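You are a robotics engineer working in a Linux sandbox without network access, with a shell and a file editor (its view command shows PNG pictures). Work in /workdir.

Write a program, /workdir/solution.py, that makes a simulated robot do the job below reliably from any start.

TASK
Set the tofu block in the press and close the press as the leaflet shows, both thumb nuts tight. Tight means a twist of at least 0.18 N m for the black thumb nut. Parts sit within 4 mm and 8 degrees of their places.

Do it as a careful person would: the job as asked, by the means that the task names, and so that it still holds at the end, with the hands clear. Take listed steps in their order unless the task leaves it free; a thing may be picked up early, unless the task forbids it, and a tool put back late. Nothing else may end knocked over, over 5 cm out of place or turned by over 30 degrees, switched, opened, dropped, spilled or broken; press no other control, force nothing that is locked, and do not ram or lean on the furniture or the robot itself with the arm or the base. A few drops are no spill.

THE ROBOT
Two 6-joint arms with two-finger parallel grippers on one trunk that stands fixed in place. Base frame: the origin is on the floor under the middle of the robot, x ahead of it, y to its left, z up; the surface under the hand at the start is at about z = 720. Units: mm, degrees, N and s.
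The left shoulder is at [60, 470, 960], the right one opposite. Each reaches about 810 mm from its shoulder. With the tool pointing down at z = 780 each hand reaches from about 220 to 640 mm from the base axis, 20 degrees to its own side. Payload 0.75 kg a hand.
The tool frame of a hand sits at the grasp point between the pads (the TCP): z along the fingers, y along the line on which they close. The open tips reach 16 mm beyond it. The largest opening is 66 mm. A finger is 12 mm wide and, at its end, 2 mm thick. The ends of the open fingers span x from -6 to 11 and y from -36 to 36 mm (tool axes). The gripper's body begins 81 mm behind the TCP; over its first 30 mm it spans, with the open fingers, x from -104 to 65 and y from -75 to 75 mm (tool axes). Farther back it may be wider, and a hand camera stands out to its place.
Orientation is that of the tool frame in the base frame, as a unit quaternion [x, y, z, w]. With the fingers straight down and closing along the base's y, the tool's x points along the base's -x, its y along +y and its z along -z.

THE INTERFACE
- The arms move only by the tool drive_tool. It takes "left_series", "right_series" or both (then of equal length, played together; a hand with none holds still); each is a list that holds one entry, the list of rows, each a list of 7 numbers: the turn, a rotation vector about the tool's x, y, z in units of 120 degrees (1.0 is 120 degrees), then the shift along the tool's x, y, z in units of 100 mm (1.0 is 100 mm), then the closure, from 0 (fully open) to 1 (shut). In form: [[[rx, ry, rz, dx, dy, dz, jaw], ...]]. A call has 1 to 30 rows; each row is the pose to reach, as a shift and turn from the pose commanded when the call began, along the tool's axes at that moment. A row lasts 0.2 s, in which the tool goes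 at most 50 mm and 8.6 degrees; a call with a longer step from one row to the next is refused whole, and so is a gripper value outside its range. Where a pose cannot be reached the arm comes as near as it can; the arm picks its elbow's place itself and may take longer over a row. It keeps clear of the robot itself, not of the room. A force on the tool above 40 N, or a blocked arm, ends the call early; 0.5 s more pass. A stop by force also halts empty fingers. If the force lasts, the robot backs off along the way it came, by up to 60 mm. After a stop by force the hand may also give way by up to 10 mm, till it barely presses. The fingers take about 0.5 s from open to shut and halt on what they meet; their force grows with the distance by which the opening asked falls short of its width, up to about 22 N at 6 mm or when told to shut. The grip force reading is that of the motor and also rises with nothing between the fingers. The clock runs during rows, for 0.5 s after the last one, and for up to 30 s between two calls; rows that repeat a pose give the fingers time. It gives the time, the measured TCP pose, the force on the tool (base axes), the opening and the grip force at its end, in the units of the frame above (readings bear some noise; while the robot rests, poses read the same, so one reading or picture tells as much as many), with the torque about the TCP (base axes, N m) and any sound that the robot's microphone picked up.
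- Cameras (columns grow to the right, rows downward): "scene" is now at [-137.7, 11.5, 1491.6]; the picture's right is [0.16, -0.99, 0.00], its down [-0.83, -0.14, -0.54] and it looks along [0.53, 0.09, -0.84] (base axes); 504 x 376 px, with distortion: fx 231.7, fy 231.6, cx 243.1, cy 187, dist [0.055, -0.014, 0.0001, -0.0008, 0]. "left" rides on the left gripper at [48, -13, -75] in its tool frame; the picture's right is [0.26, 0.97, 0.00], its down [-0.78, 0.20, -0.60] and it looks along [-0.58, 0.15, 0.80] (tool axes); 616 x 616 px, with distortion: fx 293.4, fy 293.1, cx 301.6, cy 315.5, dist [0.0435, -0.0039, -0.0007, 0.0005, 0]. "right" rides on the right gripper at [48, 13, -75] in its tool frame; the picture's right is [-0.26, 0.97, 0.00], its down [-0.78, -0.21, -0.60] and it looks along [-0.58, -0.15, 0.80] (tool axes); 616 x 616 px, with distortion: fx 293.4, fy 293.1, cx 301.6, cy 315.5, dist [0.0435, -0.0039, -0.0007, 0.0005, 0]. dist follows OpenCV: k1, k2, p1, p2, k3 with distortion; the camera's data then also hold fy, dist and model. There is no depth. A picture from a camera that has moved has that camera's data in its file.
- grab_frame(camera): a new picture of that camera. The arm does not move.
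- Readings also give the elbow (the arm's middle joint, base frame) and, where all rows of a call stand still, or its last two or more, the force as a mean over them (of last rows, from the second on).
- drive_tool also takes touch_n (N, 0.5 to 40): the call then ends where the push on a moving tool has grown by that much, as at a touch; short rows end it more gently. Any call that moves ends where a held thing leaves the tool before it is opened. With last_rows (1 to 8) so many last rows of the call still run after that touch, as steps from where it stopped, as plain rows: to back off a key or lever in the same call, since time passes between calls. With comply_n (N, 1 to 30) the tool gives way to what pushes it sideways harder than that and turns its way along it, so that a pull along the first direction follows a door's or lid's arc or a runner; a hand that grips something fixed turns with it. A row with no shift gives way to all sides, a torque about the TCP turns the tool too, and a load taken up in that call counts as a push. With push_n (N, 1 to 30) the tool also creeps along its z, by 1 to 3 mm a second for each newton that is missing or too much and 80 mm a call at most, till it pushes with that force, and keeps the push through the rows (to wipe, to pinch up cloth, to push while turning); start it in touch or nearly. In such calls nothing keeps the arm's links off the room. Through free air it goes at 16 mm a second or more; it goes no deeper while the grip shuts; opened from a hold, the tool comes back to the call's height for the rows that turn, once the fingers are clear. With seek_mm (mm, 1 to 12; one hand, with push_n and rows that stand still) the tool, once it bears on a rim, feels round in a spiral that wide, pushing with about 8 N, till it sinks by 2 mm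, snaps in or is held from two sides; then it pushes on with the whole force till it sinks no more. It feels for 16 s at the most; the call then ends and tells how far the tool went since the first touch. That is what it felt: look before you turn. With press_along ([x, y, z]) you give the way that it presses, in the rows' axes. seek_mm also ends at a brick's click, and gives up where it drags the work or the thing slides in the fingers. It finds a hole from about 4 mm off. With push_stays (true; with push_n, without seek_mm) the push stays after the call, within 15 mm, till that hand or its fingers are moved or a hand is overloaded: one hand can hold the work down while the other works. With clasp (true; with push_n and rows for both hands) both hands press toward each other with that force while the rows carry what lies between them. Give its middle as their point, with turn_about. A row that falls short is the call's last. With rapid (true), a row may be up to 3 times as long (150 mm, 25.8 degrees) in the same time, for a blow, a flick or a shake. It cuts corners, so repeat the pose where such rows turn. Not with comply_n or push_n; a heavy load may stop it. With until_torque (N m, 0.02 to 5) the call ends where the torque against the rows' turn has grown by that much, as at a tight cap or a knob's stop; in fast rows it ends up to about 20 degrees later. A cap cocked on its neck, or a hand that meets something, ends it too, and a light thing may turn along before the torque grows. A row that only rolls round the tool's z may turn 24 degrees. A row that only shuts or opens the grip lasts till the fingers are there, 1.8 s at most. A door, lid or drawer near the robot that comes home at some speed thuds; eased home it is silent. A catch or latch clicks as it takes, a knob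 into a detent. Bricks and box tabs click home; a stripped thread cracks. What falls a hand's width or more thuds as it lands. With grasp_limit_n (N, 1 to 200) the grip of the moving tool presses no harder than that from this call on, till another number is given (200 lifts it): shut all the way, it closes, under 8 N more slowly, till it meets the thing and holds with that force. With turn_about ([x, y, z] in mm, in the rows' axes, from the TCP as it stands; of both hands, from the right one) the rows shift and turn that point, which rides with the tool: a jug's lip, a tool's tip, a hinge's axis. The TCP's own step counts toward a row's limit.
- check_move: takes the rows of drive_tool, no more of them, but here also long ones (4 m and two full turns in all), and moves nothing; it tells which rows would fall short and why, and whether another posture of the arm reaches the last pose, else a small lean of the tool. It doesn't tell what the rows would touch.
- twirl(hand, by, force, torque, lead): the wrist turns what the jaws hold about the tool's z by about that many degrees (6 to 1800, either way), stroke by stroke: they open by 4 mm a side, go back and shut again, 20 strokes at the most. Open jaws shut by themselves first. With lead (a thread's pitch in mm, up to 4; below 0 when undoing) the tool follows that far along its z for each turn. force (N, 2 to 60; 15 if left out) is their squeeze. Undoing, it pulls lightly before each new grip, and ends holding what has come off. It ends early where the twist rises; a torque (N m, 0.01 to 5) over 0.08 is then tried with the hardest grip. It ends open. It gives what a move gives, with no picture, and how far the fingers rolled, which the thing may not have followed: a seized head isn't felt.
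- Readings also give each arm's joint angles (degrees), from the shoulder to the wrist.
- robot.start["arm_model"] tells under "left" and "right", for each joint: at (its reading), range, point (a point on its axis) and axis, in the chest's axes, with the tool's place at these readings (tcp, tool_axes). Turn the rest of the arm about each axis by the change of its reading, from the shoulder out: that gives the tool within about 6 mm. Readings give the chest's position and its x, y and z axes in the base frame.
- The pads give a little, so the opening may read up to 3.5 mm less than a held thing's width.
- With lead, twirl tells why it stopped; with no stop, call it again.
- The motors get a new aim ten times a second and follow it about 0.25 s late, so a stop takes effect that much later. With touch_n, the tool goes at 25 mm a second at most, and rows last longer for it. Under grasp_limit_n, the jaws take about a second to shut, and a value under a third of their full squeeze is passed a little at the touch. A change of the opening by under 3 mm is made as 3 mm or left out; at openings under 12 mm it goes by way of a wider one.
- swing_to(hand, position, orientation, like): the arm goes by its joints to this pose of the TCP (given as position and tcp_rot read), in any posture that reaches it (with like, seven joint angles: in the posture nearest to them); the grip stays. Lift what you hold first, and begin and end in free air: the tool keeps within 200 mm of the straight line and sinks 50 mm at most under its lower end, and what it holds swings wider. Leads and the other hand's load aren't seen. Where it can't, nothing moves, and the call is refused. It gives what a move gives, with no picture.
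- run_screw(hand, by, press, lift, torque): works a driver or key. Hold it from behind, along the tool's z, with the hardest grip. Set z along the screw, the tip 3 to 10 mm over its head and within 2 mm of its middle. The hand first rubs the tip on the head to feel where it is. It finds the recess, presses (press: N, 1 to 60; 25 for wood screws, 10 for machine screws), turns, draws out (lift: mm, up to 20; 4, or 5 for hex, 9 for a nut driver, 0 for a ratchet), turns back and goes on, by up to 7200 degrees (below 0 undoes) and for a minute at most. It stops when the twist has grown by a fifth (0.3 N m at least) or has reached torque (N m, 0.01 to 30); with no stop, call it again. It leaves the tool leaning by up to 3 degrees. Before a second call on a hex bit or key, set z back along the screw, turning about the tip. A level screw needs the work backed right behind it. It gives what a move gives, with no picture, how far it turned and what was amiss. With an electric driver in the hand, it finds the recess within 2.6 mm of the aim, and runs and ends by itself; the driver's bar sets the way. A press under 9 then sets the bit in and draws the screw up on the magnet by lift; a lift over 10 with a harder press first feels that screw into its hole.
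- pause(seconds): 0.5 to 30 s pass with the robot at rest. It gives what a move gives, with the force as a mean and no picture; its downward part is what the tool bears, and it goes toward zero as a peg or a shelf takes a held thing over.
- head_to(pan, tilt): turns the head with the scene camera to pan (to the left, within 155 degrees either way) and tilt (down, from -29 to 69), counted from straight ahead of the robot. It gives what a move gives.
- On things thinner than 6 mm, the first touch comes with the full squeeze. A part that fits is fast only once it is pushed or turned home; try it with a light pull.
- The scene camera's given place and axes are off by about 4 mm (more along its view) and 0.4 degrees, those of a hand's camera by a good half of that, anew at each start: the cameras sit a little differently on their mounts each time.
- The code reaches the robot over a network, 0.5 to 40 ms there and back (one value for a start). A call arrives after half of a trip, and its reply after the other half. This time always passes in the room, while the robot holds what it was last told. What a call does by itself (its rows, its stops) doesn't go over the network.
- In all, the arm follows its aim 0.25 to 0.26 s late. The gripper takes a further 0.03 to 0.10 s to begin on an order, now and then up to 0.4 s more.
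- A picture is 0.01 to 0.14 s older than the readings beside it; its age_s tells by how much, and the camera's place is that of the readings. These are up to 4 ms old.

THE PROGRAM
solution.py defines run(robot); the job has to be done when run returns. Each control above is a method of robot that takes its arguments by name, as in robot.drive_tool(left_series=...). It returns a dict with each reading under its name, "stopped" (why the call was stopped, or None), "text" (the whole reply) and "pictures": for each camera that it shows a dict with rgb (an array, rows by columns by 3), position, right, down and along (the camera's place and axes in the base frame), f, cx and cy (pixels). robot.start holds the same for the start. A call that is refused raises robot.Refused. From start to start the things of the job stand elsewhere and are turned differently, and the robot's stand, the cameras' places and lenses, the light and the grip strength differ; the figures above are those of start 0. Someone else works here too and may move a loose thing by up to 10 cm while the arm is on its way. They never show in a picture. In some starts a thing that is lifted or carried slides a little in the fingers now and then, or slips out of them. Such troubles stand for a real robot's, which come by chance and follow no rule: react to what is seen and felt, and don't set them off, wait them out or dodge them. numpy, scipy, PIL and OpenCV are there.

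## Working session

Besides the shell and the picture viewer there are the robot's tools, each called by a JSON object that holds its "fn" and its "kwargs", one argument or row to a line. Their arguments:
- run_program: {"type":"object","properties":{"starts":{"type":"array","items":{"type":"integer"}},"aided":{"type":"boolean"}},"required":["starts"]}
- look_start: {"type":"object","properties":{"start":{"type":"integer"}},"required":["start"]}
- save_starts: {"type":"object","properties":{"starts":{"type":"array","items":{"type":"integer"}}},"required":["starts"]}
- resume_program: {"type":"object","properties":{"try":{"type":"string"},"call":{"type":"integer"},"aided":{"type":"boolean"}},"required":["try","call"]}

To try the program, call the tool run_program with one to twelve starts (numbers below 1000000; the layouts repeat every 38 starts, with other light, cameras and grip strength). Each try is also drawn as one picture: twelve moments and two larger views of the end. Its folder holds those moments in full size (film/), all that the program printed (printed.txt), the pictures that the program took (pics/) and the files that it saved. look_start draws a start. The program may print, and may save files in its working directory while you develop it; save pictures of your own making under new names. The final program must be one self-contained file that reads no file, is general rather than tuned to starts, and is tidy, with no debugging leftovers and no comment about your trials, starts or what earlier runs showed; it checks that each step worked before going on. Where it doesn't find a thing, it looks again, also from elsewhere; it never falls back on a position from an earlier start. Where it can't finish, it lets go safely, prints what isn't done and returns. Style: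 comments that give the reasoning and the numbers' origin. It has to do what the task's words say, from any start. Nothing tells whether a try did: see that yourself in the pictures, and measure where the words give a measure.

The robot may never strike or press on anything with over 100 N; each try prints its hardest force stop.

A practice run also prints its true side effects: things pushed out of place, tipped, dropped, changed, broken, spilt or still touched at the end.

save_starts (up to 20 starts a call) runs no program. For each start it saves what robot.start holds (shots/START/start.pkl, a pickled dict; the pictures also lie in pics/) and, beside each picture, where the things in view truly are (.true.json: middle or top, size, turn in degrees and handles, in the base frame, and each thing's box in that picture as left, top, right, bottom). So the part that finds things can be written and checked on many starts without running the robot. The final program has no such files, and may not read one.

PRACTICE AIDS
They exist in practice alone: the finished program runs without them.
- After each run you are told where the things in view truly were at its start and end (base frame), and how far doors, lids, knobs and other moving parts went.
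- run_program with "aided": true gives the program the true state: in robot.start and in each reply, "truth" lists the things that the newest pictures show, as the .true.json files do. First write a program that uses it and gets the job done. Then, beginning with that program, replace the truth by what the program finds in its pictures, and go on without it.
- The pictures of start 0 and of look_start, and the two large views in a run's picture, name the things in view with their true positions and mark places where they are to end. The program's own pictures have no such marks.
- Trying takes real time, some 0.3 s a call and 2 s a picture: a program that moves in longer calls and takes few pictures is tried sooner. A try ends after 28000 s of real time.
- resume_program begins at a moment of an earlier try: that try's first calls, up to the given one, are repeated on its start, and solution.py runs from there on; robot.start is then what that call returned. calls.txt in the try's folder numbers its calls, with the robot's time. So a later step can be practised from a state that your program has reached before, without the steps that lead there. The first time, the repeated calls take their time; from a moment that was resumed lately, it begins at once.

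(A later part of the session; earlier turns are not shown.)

```bash
cd /workdir; cat src/d_see.py
```

```text
# ---------------------------------------------------------------- fitting a shape to a picture

class Picture:
    """A picture, with the poses (in the camera's frame) of all that may hide something in it."""

    def __init__(self, data):
        self.image = cv2.GaussianBlur(data['rgb'].astype(np.float32), (0, 0), 0.6)
        self.image *= 125 / np.percentile(self.image[::4, ::4], 60)
        self.log = np.log(self.image + 12)
        some = self.log[::4, ::4].reshape(-1, 3)
        balanced = self.log - np.median(some - some.mean(1, keepdims=True), axis=0)
        self.hue = np.maximum(balanced.max(2) - balanced.min(2) - 0.12, 0)
        self.focal, self.centre = np.array([data['f'], data['fy']]), np.array([data['cx'], data['cy']])
        self.dist = data['dist']
        self.size = np.array(self.image.shape[1::-1])
        self.blocks, self.rises = [], {}

    def project(self, points):
        depth = np.maximum(points[..., 2], 1.0)
        x, y = np.clip(points[..., 0] / depth, -2, 2), np.clip(points[..., 1] / depth, -2, 2)
        k1, k2, p1, p2 = self.dist[:4]
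        r2 = x * x + y * y
        gain = 1 + k1 * r2 + k2 * r2 * r2
        return self.centre + self.focal * np.stack([x * gain + 2 * p1 * x * y + p2 * (r2 + 2 * x * x),
                                                    y * gain + p1 * (r2 + 2 * y * y) + 2 * p2 * x * y], -1)

    def inside(self, pixels, margin=4):
        return np.all((pixels > margin) & (pixels < self.size - 1 - margin), axis=-1)

    def hidden(self, rays, tone=None):
        """How far the rays go till something else (of that colour) is in their way."""
        return np.min([np.full(len(rays), np.inf)] + [shape.cast(T, rays) for shape, T in self.blocks
                                                      if tone is None or np.array_equal(tone, shape.tone)], axis=0)

    def samples(self, shape, T, gap=4):
        """Points on the edges that can be seen, about gap pixels apart: in the shape's frame, as
        pixels, with the edge's normal in the picture, whether it is part of the thing's outline, and
        the side (1, -1) to which the thing's colour should rise there (0 if there is no telling)."""
        edges = shape.edges(inv(T)[:3, 3])
        ends = apply(T, edges)
        length = np.linalg.norm(edges[:, 1] - edges[:, 0], axis=1) * self.focal[0] / np.maximum(ends[:, :, 2].mean(1), 60)
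        total = np.cumsum(length)
        along = np.arange(gap / 2, total[-1], gap)
        which = np.searchsorted(total, along)
        way = edges[which, 1] - edges[which, 0]
        own = edges[which, 1] - way * ((total[which] - along) / length[which])[:, None]
        points = apply(T, own)
        keep = (points[:, 2] > 15) & self.inside(self.project(points))
        own, points, which, way = own[keep], points[keep], which[keep], unit(way[keep]) @ T[:3, :3].T
        pixels = self.project(points)
        normals = unit(self.project(points + 0.1 * way) - pixels)[:, ::-1] * [-1, 1]
        aside = unit(np.cross(points, way))
        aside *= np.sign(np.sum((self.project(points + 0.1 * aside) - pixels) * normals, axis=1))[:, None]

        # A ray just to each side of the edge tells what lies there.
        distance = np.linalg.norm(points, axis=1)
        step = aside * np.maximum(0.35, distance / 400)[:, None]
        rays = unit(np.r_[points + step, points - step])
        wide = unit(np.r_[points + 4 * step, points - 4 * step])
        mine, others = shape.cast(T, rays).reshape(2, -1), self.hidden(wide).reshape(2, -1)
        beyond = mine.max(0) - distance
        keep = (others.min(0) > distance - 4) & (beyond > np.where(which < len(shape.lines), -0.8, 4))
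        side = np.isfinite(mine[0]).astype(int) - np.isfinite(mine[1])
        on_like = np.isfinite(others) & (self.hidden(wide, shape.tone).reshape(2, -1) == others)
        toned = ~np.where(side > 0, on_like[1], on_like[0]) & (own[:, 2] < shape.toned_below)
        return own[keep], pixels[keep], normals[keep], side[keep] != 0, (side * toned)[keep]

    def feature(self, tone):
        """How much of a thing's colour each pixel has, whatever the strength of the light."""
        colour = self.log @ np.array(tone, np.float32)
        return colour - self.hue if tone[0] == tone[1] == tone[2] else colour      # white and black have no hue

    def mottle(self, T, height):
        """How unevenly bright a palm's breadth about the pose T is, at some height over it."""
        pixels = self.project(apply(T, level(grid(span(36, 3), span(18, 3)), height)))
        columns, rows = np.clip(pixels, 0, self.size - 1).astype(int).T
        return np.ptp(np.percentile(self.log[rows, columns].mean(1), [10, 90]))

    def rates(self, T, own, normals):
        """How far edge points go along their normals in the picture as the shape shifts and turns."""
        points = apply(T, own)
        rate = normals * self.focal / points[:, 2:]
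        rate = np.c_[rate, -np.sum(rate * points[:, :2], axis=1) / points[:, 2]] @ T[:3, :3]
        return np.c_[rate, np.radians(np.cross(own, rate))]

    def rise(self, tone, blur):
        """Which way a thing's colour rises at each pixel; of length 1 where it does so steeply."""
        key = (*tone, round(blur, 1))
        if key not in self.rises:
            smooth = cv2.GaussianBlur(self.feature(tone), (0, 0), blur)
            rise = np.dstack([cv2.Sobel(smooth, -1, 1, 0), cv2.Sobel(smooth, -1, 0, 1)]) * blur / 3
            self.rises = dict([*self.rises.items()][-5:] + [(key, rise / (np.linalg.norm(rise, axis=2, keepdims=True) + 0.06))])
        return self.rises[key]

    def scan(self, shape, T, moves, blur, costs=0, plain=0):
        """Of some small moves from the pose T, the one that lays the shape's outline best on a rise
        of its colour, and its other edges, weighted by plain, on any step in brightness.
        Returns a score (1 at most) and the pose."""
        own, _, normals, _, side = self.samples(shape, T, 2 * blur)
        count = np.count_nonzero(side) + plain * np.count_nonzero(side == 0)
        if count < 5:
            return 0, None

        def across(which, tone):
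            points = apply(T, own[which] + moves[:, None, :3] + np.cross(np.radians(moves[:, None, 3:]), own[which]))
            found = cv2.remap(self.rise(tone, blur), self.project(points).astype(np.float32), None, cv2.INTER_LINEAR)
            return np.sum(found * normals[which], axis=2)

        score = across(side != 0, shape.tone) @ side[side != 0] if side.any() else 0
        if plain and not side.all():
            score = score + plain * np.abs(across(side == 0, (0, 1, 0))).sum(1)
        score = score / (count + 3) - costs
        return (score.max(), T @ from_six(moves[score.argmax()])) if score.max() > 0 else (0, None)

    def near(self, shape, T, spread, plain):
        """Scan for a shape about the pose T, as far as the covariance of that pose allows: along
        the four ways in which its doubt shows most in the picture, from coarse to fine."""
        own, _, normals, outline, _ = self.samples(shape, T, 5)
        if outline.sum() < 6:
            return None
        root = np.linalg.cholesky(spread)
        rates = self.rates(T, own, normals) @ root
        ways = np.linalg.svd(rates, full_matrices=False)[2][:4]
        pixels, ways = np.mean((rates @ ways.T) ** 4, axis=0) ** 0.25, ways @ root.T
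        halves, centre = 3 * pixels + 1, np.zeros(4)
        while True:
            step = max(1.0, halves.max() / 12, halves.prod() ** 0.25 / 4)
            sigmas = centre + grid(*[span(half, step) for half in halves]) / pixels
            _, best = self.scan(shape, T, sigmas @ ways, 1.2 * step, 0.01 * np.sum(sigmas ** 2, axis=1), plain)
            if best is None or step < 1.6:
                return best
            centre = np.linalg.lstsq(ways.T, to_six(inv(T) @ best), rcond=None)[0]
            halves = np.minimum(halves, 2 * step)

    def climb(self, shape, T, doubt):
        """Scan for a shape that may be off in all six ways, by ever smaller moves at random."""
        middle = pose((shape.low + shape.high) / 2)
        size = np.linalg.norm(shape.high - shape.low) * self.focal[0] / np.linalg.norm((T @ middle)[:3, 3])
        moves = np.random.default_rng(0).normal(size=(2000, 6)) * doubt
        moves[:, :3] -= np.cross(np.radians(moves[:, 3:]), middle[:3, 3])
        for scale in 0.8 ** np.arange(10):
            _, best = self.scan(shape, T, np.r_[moves * scale, np.zeros((1, 6))], max(0.8, 0.02 * size * scale), plain=0.5)
            T = T if best is None else best
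        return T

    def strays(self, shape, T):
        """Share of the picture's edges within a shape's outline that none of its own explains."""
        points = apply(T, shape.cloud)
        slants = np.clip(points[:, :2] / points[:, 2:], -1.2, 1.2)
        rays = unit(level(grid(*[np.arange(a, b, 1.5 / self.focal[0]) for a, b in zip(slants.min(0), slants.max(0))]), 1))
        pixels = self.project(100 * rays[shape.cast(T, rays) < self.hidden(rays)])
        pixels = pixels[self.inside(pixels)]
        columns, rows = pixels.round().astype(int).T
        steep = np.maximum(np.linalg.norm(self.rise((0, 1, 0), 1)[rows, columns], axis=1) - 0.5, 0)
        apart = KDTree(self.samples(shape, T, 2)[1]).query(pixels)[0]
        return steep @ (apart > 2.5 + 0.5 * self.focal[0] / points[:, 2].mean()) / (steep.sum() + 1)

    def snap(self, shape, pixels, normals, side, reach):
        """Offset along each normal to the likeliest edge in the picture, and whether there is one."""
        steps = np.arange(-reach - 1, reach + 1.01, 0.5)
        profile = 0
        for k in (-1, 0, 1):
            across = (pixels + k * normals[:, ::-1] * [1, -1])[:, None] + steps[:, None] * normals[:, None]
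            profile = profile + cv2.remap(self.image, across.astype(np.float32), None, cv2.INTER_LINEAR,
                                          borderMode=cv2.BORDER_REPLICATE) / 3
        change = profile[:, 2:] - profile[:, :-2]
        toned = (np.log(profile[:, 2:] + 12) - np.log(profile[:, :-2] + 12)) @ shape.tone * side[:, None]
        strength = np.linalg.norm(change, axis=2)
        if np.ptp(shape.tone):
            strength += 100 * np.maximum(toned, 0)
        else:                                               # black or white: before a colour, the loss of hue tells as well
            hue = cv2.remap(self.hue, (pixels[:, None] + steps[:, None] * normals[:, None]).astype(np.float32), None, cv2.INTER_LINEAR)
            toned = np.maximum(toned, (hue[:, :-2] - hue[:, 2:]) * side[:, None] - 0.03)
        a, b, c = strength[:, :-2], strength[:, 1:-1], strength[:, 2:]
        right_way = (side[:, None] == 0) | (toned[:, 1:-1] > 0.008)
        offset = steps[2:-2] + 0.25 * (a - c) / np.minimum(a - 2 * b + c, -1e-6)
        score = np.where((b >= a) & (b > c) & (b > 4.5) & right_way,
                         np.sqrt(b) * np.exp(-(np.clip(offset, -99, 99) / reach) ** 2), 0)
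        best = np.arange(len(score)), score.argmax(1)
        return offset[best], score[best] > 0

    def fit(self, shape, expected, spread, T, reaches=(6, 4, 3, 2)):
        """Pose of a shape near T whose edges best match the picture, given where it is expected and the
        covariance of that. Also returns the information that the picture holds on the pose, and the
        share of the edges that matched. None if too little of it is in view."""
        stiffness = np.linalg.inv(spread)
        for reach in reaches:
            own, pixels, normals, outline, side = self.samples(shape, T, 3 if reach < 4 else 5)
            if outline.sum() < 10:
                return None
            offset, found = self.snap(shape, pixels, normals, side * (own[:, 2] > shape.shaded_below), reach)
            if reach > 4:
                found &= outline
            goal = pixels + normals * (offset * found)[:, None]
            for _ in range(4):
                points = apply(T, own)
                miss = np.sum((self.project(points) - goal) * normals, axis=1)
                rate = self.rates(T, own, normals)
                # Neighbours err alike, so many points count less than their number; the shapes
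                # are true to about 0.2 mm, which matters close by.
                weight = found / (1 + (miss / (0.25 * reach)) ** 2) / (0.5 + (0.2 * self.focal[0] / points[:, 2]) ** 2)
                weight *= 150 / (150 + found.sum())
                information = rate.T @ (rate * weight[:, None])
                T = T @ from_six(-np.linalg.solve(information + stiffness, rate.T @ (weight * miss)
                                                  + stiffness @ to_six(inv(expected) @ T)))
        good = found & (np.abs(miss) < 0.7 + 0.2 * self.focal[0] / points[:, 2])
        return T, information, 0.75 * good[outline].mean() + 0.25 * good.mean()

    def match(self, shape, expected, spread):
        """The best of the fits from several starts. Long edges match wherever a thing lies along
        them, so each fit is also tried from where a fine scan along the thing's length leads."""
        fits, shifts = [], span(min(3 * np.sqrt(spread[0, 0]) + 1, 12), 0.4)
        for plain in (0.6, 0):
            start = self.near(shape, expected, spread, plain)
            first = start is not None and self.fit(shape, expected, spread, start)
            if first:
                _, slid = self.scan(shape, first[0], grid(shifts, [0], [0], [0], [0], [0]), 1, plain=1)
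                moved = slid is not None and np.linalg.norm((slid - first[0])[:3, 3]) > 0.9
                fits += filter(None, [first, moved and self.fit(shape, expected, spread, slid, (3, 2))])
            if any(matched > 0.9 for *_, matched in fits):
                break
        return max(fits, key=lambda fit: fit[2], default=None)
```

```bash
cd /workdir; cat src/e_world.py
```

```text
# ---------------------------------------------------------------- where things and hands truly are

TABLE, BOARD_TOP = 720.0, 729.0
RESTS = rests_shape()
# Shape, and the turn after which the thing looks the same (0: any).
KINDS = {'board': (board_shape, 360), 'base': (base_shape, 180), 'bar': (bar_shape, 180), 'basket': (basket_shape, 180),
         'tofu': (tofu_shape, 180), 'plate': (plate_shape, 180), 'nut': (nut_shape, 60), 'collar': (collar_shape, 0)}

# The other ways in which a thing can lie on a flat top, as a turn about one of its axes.
LIES = {'bar': [('x', 90)], 'tofu': [('x', 90)], 'collar': [('x', 90)], 'basket': [('x', 90), ('y', 90), ('x', 180)],
        'plate': [('x', 135), ('y', 133), ('x', 180)], 'nut': [('y', 58), ('y', 90), ('y', 180)]}

# An arm's errors and their standard deviations: the joints' zeros, the part of these that changes
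# from pose to pose, the sag under the arm's weight, and the camera's seat on the hand.
ZERO, SLACK, SAG, SEAT = slice(0, 6), slice(6, 12), slice(12, 18), slice(18, 24)
ARM_DOUBT = np.array([1, 1.5, 1.5, 2.5, 2.5, 2.5] + [0.12, 0.15, 0.2, 0.2, 0.2, 0.2]
                     + [0, 0.5, 0.5, 0.5, 0.5, 0] + [2.5, 2, 3, 0.25, 0.25, 0.25])

# How far a load may shift and turn about the fingertips (tool axes): as the fingers shut on it,
# from one picture to the next, and when it slides. The flat pads leave it free in their plane, and give a little.
SEIZED, CARRIED, SLID = [1.5, 2, 1.5, 1.5, 3, 4], [0.5, 0.1, 0.5, 0.15, 1, 0.15], [5, 0.7, 5, 3.5, 10, 1.5]
PROPPED = [6, 6, 6, 10, 10, 10]                             # the doubt about a thing that may lean on something
TIP = np.array([2.0, 0, 15.75])                             # the middle between the fingertips


class Thing:
    def __init__(self, kind, first):
        self.kind, self.slot = kind, slice(first, first + 6)
        self.shape, self.period = KINDS[kind][0](), KINDS[kind][1]
        self.T = None                                       # pose in the parent's frame, once it is found
        self.parent = None                                  # None for the room, an arm, or another thing
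        self.seen, self.matched = False, 0.0                # in the newest picture, and the share of its edges that matched
        self.sure = False                                   # a hand camera has confirmed it
        self.tumbled = False                                # it may lie anyhow, not only upright
        self.views = []                                     # the pictures that have shown it so since it tumbled
        self.post = None                                    # once it is in the press: -1 or 1 on a post, else 0
        self.came_from = self.bound_for = None              # where it was last taken up, and where it was to go
        self.width = 0                                      # where it was last gripped
        self.twists = []                                    # what a nut has withstood, step by step (N m)

    def proof(self):
        """The share of its edges that must match: more at first sight than where it is known or was
        put. The tofu's bare outline all but fits the basket, too; half of a nut's may be lost in shadow."""
        if self.kind == 'nut' and self.sure and not self.parent:
            return 0.52
        return 0.62 if self.sure or self.parent else 0.85 if self.kind == 'tofu' else 0.72

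    def lying(self, R):
        """Its pose when turned by R, with its middle over the origin and its lowest point at height 0."""
        points = self.shape.cloud @ R.T
        return pose(-np.r_[(points.min(0) + points.max(0))[:2] / 2, points[:, 2].min()], R)


class World:
    """A Kalman filter over the arms' errors and the things' poses, fed by the hand cameras."""

    def __init__(self, robot):
        self.robot = robot
        self.left, self.right = self.arms = [Arm(robot, 'left'), Arm(robot, 'right')]
        kinds = ['base', 'board', 'bar', 'plate', 'tofu', 'basket', 'nut', 'nut', 'collar', 'collar']
        self.things = [Thing(kind, 48 + 6 * n) for n, kind in enumerate(kinds)]
        self.base, self.board, self.bar, self.plate, self.tofu, self.basket = self.things[:6]
        self.nuts, self.collars = self.things[6:8], self.things[8:]
        self.x = np.zeros(48 + 6 * len(kinds))
        self.P = np.diag(np.r_[ARM_DOUBT, ARM_DOUBT, np.zeros(6 * len(kinds))] ** 2)
        for n, arm in enumerate(self.arms):
            data = robot.start['pictures'][arm.side]
            axes = Rotation.from_matrix(np.c_[data['right'], data['down'], data['along']]).as_matrix()
            arm.slot, arm.looked_from = slice(24 * n, 24 * n + 24), arm.q
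            arm.seat = inv(forward(arm.side, arm.q)) @ pose(data['position'], axes)

    # -- poses

    def joint_error(self, arm, q, x=None):
        e = (self.x if x is None else x)[arm.slot]
        return e[ZERO] + e[SLACK] + e[SAG] * gravity(q)

    def reached(self, arm, q, x=None):
        """Where the tool truly is at some readings of the joints."""
        return forward(arm.side, q + self.joint_error(arm, q, x))

    def tool(self, arm, x=None):
        return self.reached(arm, arm.q, x)

    def camera(self, arm, x=None):
        return self.tool(arm, x) @ from_six((self.x if x is None else x)[arm.slot][SEAT]) @ arm.seat

    def where(self, body, x=None):
        if body is None or isinstance(body, Arm):
            return np.eye(4) if body is None else self.tool(body, x)
        return self.where(body.parent, x) @ body.T @ from_six((self.x if x is None else x)[body.slot])

    def known(self):
        return [thing for thing in self.things if thing.T is not None]

    def loose(self):
        return [thing for thing in self.known() if thing.parent is None and thing not in (self.base, self.board)]

    def put(self, thing, T, doubt, parent=None):
        """Start anew on a thing: it is at T in the room, give or take doubt, and moves with parent."""
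        thing.parent, thing.T = parent, inv(self.where(parent)) @ T
        self.x[thing.slot], self.P[thing.slot], self.P[:, thing.slot] = 0, 0, 0
        self.loosen(thing, doubt)

    def loosen(self, thing, doubt):
        """Add to the doubt about a thing's shifts along and turns about the room's axes."""
        rate = np.kron(np.eye(2), self.where(thing)[:3, :3].T) * doubt
        self.P[thing.slot, thing.slot] += rate @ rate.T

    def slide(self, load, doubt):
        about = inv(load.T) @ pose(TIP)
        rate = slopes(lambda v: to_six(about @ from_six(v) @ inv(about)), np.zeros(6)) * doubt
        self.P[load.slot, load.slot] += rate @ rate.T

    # -- the filter

    def linear(self, arm, body):
        """A body's pose in an arm's camera, how that changes with the filter's state, and its covariance."""
        T = inv(self.camera(arm)) @ self.where(body)
        used, link = set(range(arm.slot.start, arm.slot.stop)), body
        while link is not None:
            used |= set(range(link.slot.start, link.slot.stop))
            link = None if isinstance(link, Arm) else link.parent
        rate = np.zeros((6, len(self.x)))
        for k in used:
            x = self.x.copy()
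            x[k] += 0.01
            rate[:, k] = to_six(inv(T) @ inv(self.camera(arm, x)) @ self.where(body, x)) / 0.01
        return T, rate, rate @ self.P @ rate.T + 1e-6 * np.eye(6)

    def measure(self, picture, arm, body, shape, start=None, least=0.62):
        """Fit a body in the picture. If its edges match, and the pose is a likely one, learn from it."""
        expected, rate, spread = self.linear(arm, body)
        result = picture.match(shape, expected, spread) if start is None else picture.fit(shape, expected, spread, start, (5, 4, 3, 2))
        if result is None:
            return False
        T, information, matched = result
        change = to_six(inv(expected) @ T)
        if body in self.things:
            # A thing has much the same outline either way up. The tofu's edges are too faint for this test.
            if body.tumbled and body.parent not in self.arms and body is not self.tofu:
                matched -= max(0, picture.strays(shape, T) - 0.3)
            if body.tumbled and body.parent is None:
                matched -= 0.15 * max(0, self.sunk(body, self.camera(arm) @ T) - 3)
                matched -= 0 if body.sure else 0.5 * self.dissent(body, self.camera(arm) @ T)
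            body.matched = matched
        if matched < least or change @ np.linalg.solve(spread, change) > 40:
            return False
        before = self.x.copy()
        for _ in range(3):
            self.x = before + self.P @ rate.T @ np.linalg.solve(spread, change + rate @ (self.x - before))
            if np.abs(change).max() < 1.5:
                break
            expected, rate, spread = self.linear(arm, body)
            change = to_six(inv(expected) @ T)
        gain = self.P @ rate.T
        self.P -= gain @ np.linalg.solve(np.eye(6) + information @ spread, information) @ gain.T
        self.P = (self.P + self.P.T) / 2
        for thing in self.known():
            thing.T = thing.T @ from_six(self.x[thing.slot])
            self.x[thing.slot] = 0
        return True

    def calibrate(self, arm, data):
        """Find the camera's seat from the outline of the open fingers."""
        picture, fingers = Picture(data), fingers_shape(arm.opening)
        T = inv(self.camera(arm)) @ self.tool(arm)
        _, start = picture.scan(fingers, T, grid(span(7, 0.7), span(6, 0.7), span(9, 1), [0], [0], [0]), 2)
        return self.measure(picture, arm, arm, fingers, start, 0.8)

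    def stage(self, picture, arm, thing, riders=True):
        """Tell the picture what may hide the thing, with or without what rides on it."""
        view = inv(self.camera(arm))
        picture.blocks = [(picture.fingers, view @ self.tool(arm))] + [
            (other.shape, view @ self.where(other)) for other in self.known()
            if (other.sure or other.parent) and other not in (thing, self.board) and (riders or other.parent is not thing)]

    def forget(self, arm):
        """Between pictures the arm's slack changes as far as the arm has moved. All else is let
        drift a little, so that the filter gets over a wrong match."""
        keep = 0.9 * np.exp(-np.abs(arm.q - arm.looked_from).max() / 25)
        arm.looked_from, (zero, slack) = arm.q, (np.arange(len(self.x))[arm.slot][part] for part in (ZERO, SLACK))
        self.x[slack] *= keep
        self.P[slack] *= keep
        self.P[:, slack] *= keep
        self.P[slack, slack] += (1 - keep ** 2) * ARM_DOUBT[SLACK] ** 2
        self.P[zero, zero] += 0.02 ** 2
        for thing in self.things:
            thing.seen, thing.matched = False, 0.0
            if thing.parent is arm:
                self.slide(thing, CARRIED)
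            elif thing.T is not None:
                self.loosen(thing, [0.1, 0.1, 0, 0, 0, 0.03])

    def shifted(self, picture, arm, thing):
        """Does the load or the base match clearly better if it is taken to have slid?"""
        kept = self.P.copy()
        if thing.parent is arm:
            self.slide(thing, SLID)
        else:
            self.loosen(thing, [3, 3, 0, 0, 0, 2])
        if self.measure(picture, arm, thing, thing.shape, least=max(0.62, thing.matched + 0.08)):
            return True
        self.P = kept
        return False

    def follow_up(self, picture, arm, things):
        """Match some known things, the plain matches first, as they steady the doubtful ones.
        Returns how well that explains the picture."""
        for good in (0.85, 0):
            for thing in things:
                if not thing.seen and self.large(picture, thing, inv(self.camera(arm)) @ self.where(thing)):
                    self.stage(picture, arm, thing)
                    watched = thing.parent is arm or (thing is self.base and thing.sure and thing.matched)
                    thing.seen = bool(not good and watched and self.shifted(picture, arm, thing)) or self.measure(
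                        picture, arm, thing, thing.shape, least=max(good, thing.proof()))
                    thing.sure |= thing.seen
        return sum(thing.matched - 0.7 for thing in things if thing.seen)

    def observe(self, arm, data):
        """Take in a picture. The first match sways all the others, so if the base leaves no
        room for the board, the board gets a turn at being first."""
        def snapshot():
            return self.x.copy(), self.P.copy(), [dict(vars(thing)) for thing in self.things]

        def restore(x, P, things):
            self.x, self.P = x, P
            for thing, own in zip(self.things, things):
                vars(thing).update(own)

        self.forget(arm)
        picture = Picture(data)
        picture.fingers = fingers_shape(arm.opening)
        before, merit = snapshot(), self.follow_up(picture, arm, self.known())
        if self.base.seen and self.board.matched and not self.board.seen:
            first = snapshot()
            restore(*before)
            if self.follow_up(picture, arm, sorted(self.known(), key=lambda thing: thing is not self.board)) < merit + 0.2:
                restore(*first)
        return picture

    # -- finding things

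    def findable(self, thing):
        """The base stands out most; it leads to the board, and that to all else."""
        return thing is self.base or (self.base if thing is self.board else self.board).T is not None

    def resting(self, thing, place, yaw):
        """The poses in which a thing may lie about a place, each with its doubt."""
        x, y = place[:2]
        if thing is self.board:
            return [(flat(x, y, TABLE, yaw), [4, 4, 0.1, 0.02, 0.02, 1])]
        if thing is self.base:
            return [(flat(x, y, BOARD_TOP, yaw), [8, 8, 0.1, 0.03, 0.03, 8])]
        if thing is self.bar:                               # on its rests, or beside them
            return [(flat(x, y, BOARD_TOP + 9, yaw), [8, 8, 3, 0.5, 0.5, 8])]
        in_base = self.within(self.base, place) if thing.tumbled else -np.inf
        floor = [(flat(x, y, BOARD_TOP + FLOOR + 1, yaw), [8, 8, 0.5, 0.3, 0.3, 8])] if in_base > 4 else []
        if in_base > 12:
            return floor
        outward = -unit(slopes(lambda p: self.within(self.board, p[None]), place)[0])
        over = -self.within(self.board, place)
        radius = np.max(apply(flat(0, 0, 0, yaw), thing.shape.cloud[thing.shape.cloud[:, 2] < 3]) @ outward)
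        found = [(flat(x, y, z, yaw), [8, 8, 0.3, 0.2, 0.2, 8])
                 for z, fits in ((BOARD_TOP, over < 8), (TABLE, over > radius - 8)) if fits]
        if -8 < over < radius + 8:                          # tipped over the board's edge, with its rim on the table
            sine = (BOARD_TOP - TABLE) / (radius + np.clip(over, 3, radius))
            tipped = from_six(np.r_[x, y, TABLE + radius * sine, np.cross([0, 0, 1], outward) * np.degrees(np.arcsin(sine))])
            found.append((tipped @ flat(0, 0, 0, yaw), [8, 8, 3, 6, 6, 8]))
        return found + floor

    def within(self, thing, points):
        """How far points lie within the outline of the board or the base."""
        return np.min(thing.shape.high[:2] - np.abs(apply(inv(self.where(thing)), points)[..., :2]), axis=-1)

    def room(self, thing, T):
        """Room between a thing at T and the nearest other one."""
        others = [(other.shape, self.where(other)) for other in self.known() if other.sure and other not in (thing, self.board)]
        return min(gap(thing.shape, T, *other) for other in others + [(RESTS, self.where(self.board))])

    def sunk(self, thing, T):
        """How deep a thing at T would be in another one, or in what it lies on."""
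        points = apply(T, thing.shape.cloud)
        ground = np.select([self.within(under, points) > 3 for under in (self.base, self.board)], [BOARD_TOP + FLOOR, BOARD_TOP], TABLE)
        return max(np.max(ground - points[:, 2]), -1.5 * self.room(thing, T))

    def dissent(self, thing, T):
        """How much worse a thing would have matched earlier pictures, had it lain at T. A single
        view misleads: from straight above, a nut with its shadow looks like one that is upside down."""
        worst = 0
        for picture, blocks, view, matched in thing.views:
            picture.blocks = blocks
            fit = picture.fit(thing.shape, view @ T, 2 * np.eye(6), view @ T)
            worst = max(worst, matched - fit[2] if fit else 0)
        return worst

    def blobs(self, picture, view, thing):
        """Places where a patch of the thing's size and colour stands out, each with how plainly."""
        core = thing.shape.high[1]
        radius = np.linalg.norm(thing.shape.high[:2]) if thing.period > 60 else core
        cell = 4.0 if radius > 90 else 2.5
        xs, ys = 430 + span(270, cell), span(300 if thing is self.base else 560, cell)
        points = level(grid(xs, ys), BOARD_TOP + min(thing.shape.high[2] / 2, 20))
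        seen = apply(view, points)
        pixels = picture.project(seen)
        valid = picture.inside(pixels)
        valid[valid] = picture.hidden(unit(seen[valid])) > np.linalg.norm(seen[valid], axis=1) + (-20 if thing.tumbled else 25)
        valid = cv2.erode(valid.reshape(len(xs), -1).astype(np.float32), np.ones((5, 5)))
        colour = cv2.remap(picture.feature(thing.shape.tone), pixels.reshape(len(xs), -1, 2).astype(np.float32), None, cv2.INTER_LINEAR)

        # Keep only what is narrower than the thing, with board and table each on its own level.
        square, parts = np.ones((2 * int((1.3 * core + 8) / cell) + 1,) * 2), [valid > 0]
        if self.board.T is not None:
            eye = inv(view)[:3, 3]
            inside = self.within(self.board, eye + (points - eye) * (BOARD_TOP - eye[2]) / (points[0, 2] - eye[2])).reshape(valid.shape)
            parts = [(valid > 0) & (inside > 0), (valid > 0) & (inside <= 0)]
        ground = [cv2.dilate(cv2.erode(np.where(part, cv2.GaussianBlur(colour, (0, 0), 1), 9), square), square) for part in parts]
        x, y = np.meshgrid(span(1.2 * radius + 14, cell), span(1.2 * radius + 14, cell))
        r = np.hypot(x, y)

        def contrast(values, core, inner, outer):
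            """How far a patch stands out from each side of a ring; a strip does so from two only."""
            def mean(where):
                kernel = where.astype(np.float32) / where.sum()
                share = cv2.filter2D(valid, -1, kernel, borderType=cv2.BORDER_CONSTANT)
                return cv2.filter2D(values * valid, -1, kernel, borderType=cv2.BORDER_CONSTANT) / (share + 1e-3), share

            middle, share = mean(r <= core)
            sides = [mean((r > inner) & (r < outer) & (a > 2 * np.abs(b))) for a, b in ((x, y), (-x, y), (y, x), (-y, x))]
            return np.maximum(middle - np.max([value * (part > 0.2) for value, part in sides], axis=0), 0) * share * (share > 0.45)

        score = contrast(np.select(parts, [np.maximum(colour - g, 0) for g in ground]), core, 1.1 * radius + 4, 1.2 * radius + 14)
        if thing.kind == 'collar':                          # on a light top, its dark hole shows best
            score += 0.5 * contrast(cv2.dilate(colour, np.ones((7, 7))) - colour, 3.6, 6, 11)
        if self.board.T is not None:                        # the leaflet and other tables lie beyond these bounds
            own = apply(inv(self.where(self.board)), points)
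            score *= np.all(np.abs(own[:, :2]) < [460, 190], axis=1).reshape(score.shape)
        peaks = (score == cv2.dilate(score, np.ones((13, 13)))) & (score > 0.015)
        return sorted(zip(score[peaks], points[peaks.ravel()]), key=lambda pair: -pair[0])[:6 if thing.tumbled and thing.period < 180 else 4]

    def candidates(self, picture, view, thing):
        """Score, pose and doubt of each place at which the picture seems to show a thing, the best first."""
        if thing is self.board:                             # the press stands on it, both along the table
            places, reach, size = [(1, self.where(self.base)[:3, 3])], 150, 150
            yaws = np.arange(-96, -83, 1)
        elif thing is self.base and thing.T is not None:    # it has been moved; its ends must not be mixed up
            places, reach, size = [(1, self.where(thing)[:3, 3])], 125, 230
            yaws = yaw_of(self.where(thing)) + span(60, 4)
        else:
            size = 2 * np.linalg.norm(thing.shape.high[:2])
            places, reach = self.blobs(picture, view, thing), 0.25 * size + 2
            yaws = np.arange(0, thing.period or 1, 5 if thing.period > 60 else 10)
        lies = [(np.eye(4), yaws)]
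        if thing.tumbled:
            lies += [(thing.lying(turn(*lie)), yaws if lie[1] == 180 else range(0, 360, 10)) for lie in LIES[thing.kind]]
            reach += 5
        found = []
        for plain, place in places:
            pixel = np.linalg.norm(apply(view, place)) / picture.focal[0]
            blur = max(0.8, 0.02 * size / pixel)
            shifts = span(reach, 1.2 * blur * pixel)
            moves = grid(shifts, shifts, [0], [0], [0], [0])
            for n, (lie, headings) in enumerate(lies):
                moves_along = moves @ np.kron(np.eye(2), lie[:3, :3])
                scans = [(*picture.scan(thing.shape, view @ T @ lie, moves_along, blur, plain=0.5 * thing.tumbled), doubt)
                         for yaw in headings for T, doubt in self.resting(thing, place, yaw)]
                score, T, doubt = max(scans, key=lambda scan: scan[0])
                if T is not None:
                    doubts = [np.maximum(doubt, [0, 0, 1, 2, 2, 0]) if n else doubt]
                    if thing.tumbled and (n and thing.period or self.room(thing, inv(view) @ T) < 12):
                        doubts.append(PROPPED)
                    found += [(score * plain / (plain + 0.3), inv(view) @ T, doubt) for doubt in doubts]
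        return sorted(found, key=lambda candidate: -candidate[0])

    def overview(self, data):
        """Find what is missing in a picture of the head camera. That is too coarse for a fit, and
        its errors of place and axes shift all that it finds alike."""
        picture = Picture(data)
        view = inv(pose(data['position'], np.c_[data['right'], data['down'], data['along']]))
        common = np.zeros((len(self.x), 2))
        for thing in self.things:
            if thing.T is None and self.findable(thing):
                picture.blocks = [(other.shape, view @ self.where(other)) for other in self.known() if other is not self.board]
                for score, T, doubt in self.candidates(picture, view, thing):
                    # Both may look white, but the tofu's top is even, and the basket's is not.
                    rival = self.basket if picture.mottle(view @ T, 40) < 0.16 else self.tofu
                    if score > 0.07 and thing is not rival and not self.clashes(thing, T):
                        self.put(thing, T, [4, 4, *doubt[2:]])
                        common[thing.slot.start:thing.slot.start + 3] = T[:2, :3].T * [8, 6]
                        break
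        self.P += common @ common.T

    def find(self, picture, arm, thing):
        """Search a hand camera's picture for a thing that isn't known, or isn't where it was. One
        that may lie anyhow half matches in several ways, so there the best match counts."""
        view, kept = inv(self.camera(arm)), (thing.T, thing.parent, thing.sure, thing.matched, self.P.copy())

        def guesses():
            if thing.post:                                  # on its post's axis, or else only nudged
                yield self.where(thing), [0.2, 0.2, 3, 0.3, 0.3, 20], thing.parent
            elif thing.T is not None:
                upright = thing.parent is None and tilt_of(self.where(thing)) < 2
                yield self.where(thing), [5, 5, 0.3, 0.2, 0.2, 6] if upright else [5, 5, 3, 4, 4, 6], thing.parent
            self.stage(picture, arm, thing, riders=False)
            found = [(T, doubt) for score, T, doubt in self.candidates(picture, view, thing) if score > 0.05
                     and self.in_view(picture, thing, view @ T) > 0.6 and not any(other.sure for other in self.clashes(thing, T))]
            yield from [(inv(view) @ picture.climb(thing.shape, view @ T, doubt), [3] * 6, None) if doubt is PROPPED
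                        else (T, doubt, None) for T, doubt in found[:16 if thing.period < 180 else 10]]

        def attempt(guess, least):
            """Whether a guess holds, and its merit. One that isn't upright has to match better. A collar
            that is free to tilt gains most, as that hides its foot, which seldom shows."""
            self.put(thing, *guess)
            self.stage(picture, arm, thing)
            handicap = 0.05 * (thing.tumbled and guess[1][3] > 1)
            thing.sure, thing.matched = False, 0.0
            found, matched = self.measure(picture, arm, thing, thing.shape, least=max(least, thing.proof()) + handicap), thing.matched
            if not found:
                thing.T, thing.parent, thing.sure, thing.matched, self.P = *kept[:4], kept[4].copy()
            return found, matched - handicap - 0.2 * (thing.kind == 'collar' and guess[1][3] > 2)

        for guess in sorted(guesses(), key=lambda guess: attempt(guess, np.inf)[1])[-1:] if thing.tumbled else guesses():
            if attempt(guess, max(0.72, kept[3] + 0.05) if thing.seen else 0.72)[0]:
                thing.seen = thing.sure = True
                thing.post, thing.views = thing.post if thing.parent else None, []
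                for other in self.clashes(thing, self.where(thing)):
                    other.T = other.T if other.sure or other.parent or other is self.base else None
                for other in self.loose():                  # what lay there before has been pushed aside
                    if not other.seen and thing is not self.board and gap(thing.shape, self.where(thing), other.shape, self.where(other)) < -2:
                        other.sure = False
                return True
        return False

    def review(self, picture, arm):
        """Search the picture for all loose things that are missing, or not where or as it should show them."""
        for thing in self.things:
            if thing.parent in self.arms or (thing.sure and thing.post is not None) or not self.findable(thing):
                continue
            self.stage(picture, arm, thing, riders=False)
            T = None if thing.T is None or thing is self.board else inv(self.camera(arm)) @ self.where(thing)
            due = T is not None and self.in_view(picture, thing, T) > 0.8
            thing.views = thing.views[-3:] if thing.sure else []
            if thing.seen:
                if thing.tumbled and due and thing.matched < 0.8:
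                    self.find(picture, arm, thing)
            elif (due or not thing.sure) and not self.find(picture, arm, thing) and due and np.linalg.norm(T[:3, 3]) < 320:
                thing.T, thing.sure = thing.T if thing.sure or thing.parent or thing is self.base else None, False
            if thing.tumbled and thing.seen:
                thing.views.append((picture, picture.blocks, inv(self.camera(arm)), thing.matched))

    def large(self, picture, thing, T):
        """Does the thing, at the pose T in the camera, show large enough to be told?"""
        return thing.shape.high[1] * picture.focal[0] / np.linalg.norm(T[:3, 3]) > 7.5

    def in_view(self, picture, thing, T):
        """Share of a thing's top, at the pose T in the camera, that the picture would show."""
        shape = thing.shape
        points = apply(T, level(grid(*np.linspace(shape.low, shape.high, 7).T[:2]), min(shape.high[2], 30)))
        return self.large(picture, thing, T) * np.mean(picture.inside(picture.project(points))
                                                       & (picture.hidden(unit(points)) > np.linalg.norm(points, axis=1)))

    def clashes(self, thing, T):
        """The known things in whose middle the thing would be at T."""
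        def within(other):
            own = apply(inv(self.where(other)), T[:3, 3])
            return np.all(np.abs(own[:2]) < other.shape.high[:2] + 6) and -12 < own[2] < other.shape.high[2] - 3

        return [other for other in self.known() if self.board not in (thing, other) and thing not in (other, other.parent)
                and not (thing.tumbled and other is self.base) and within(other)]
```

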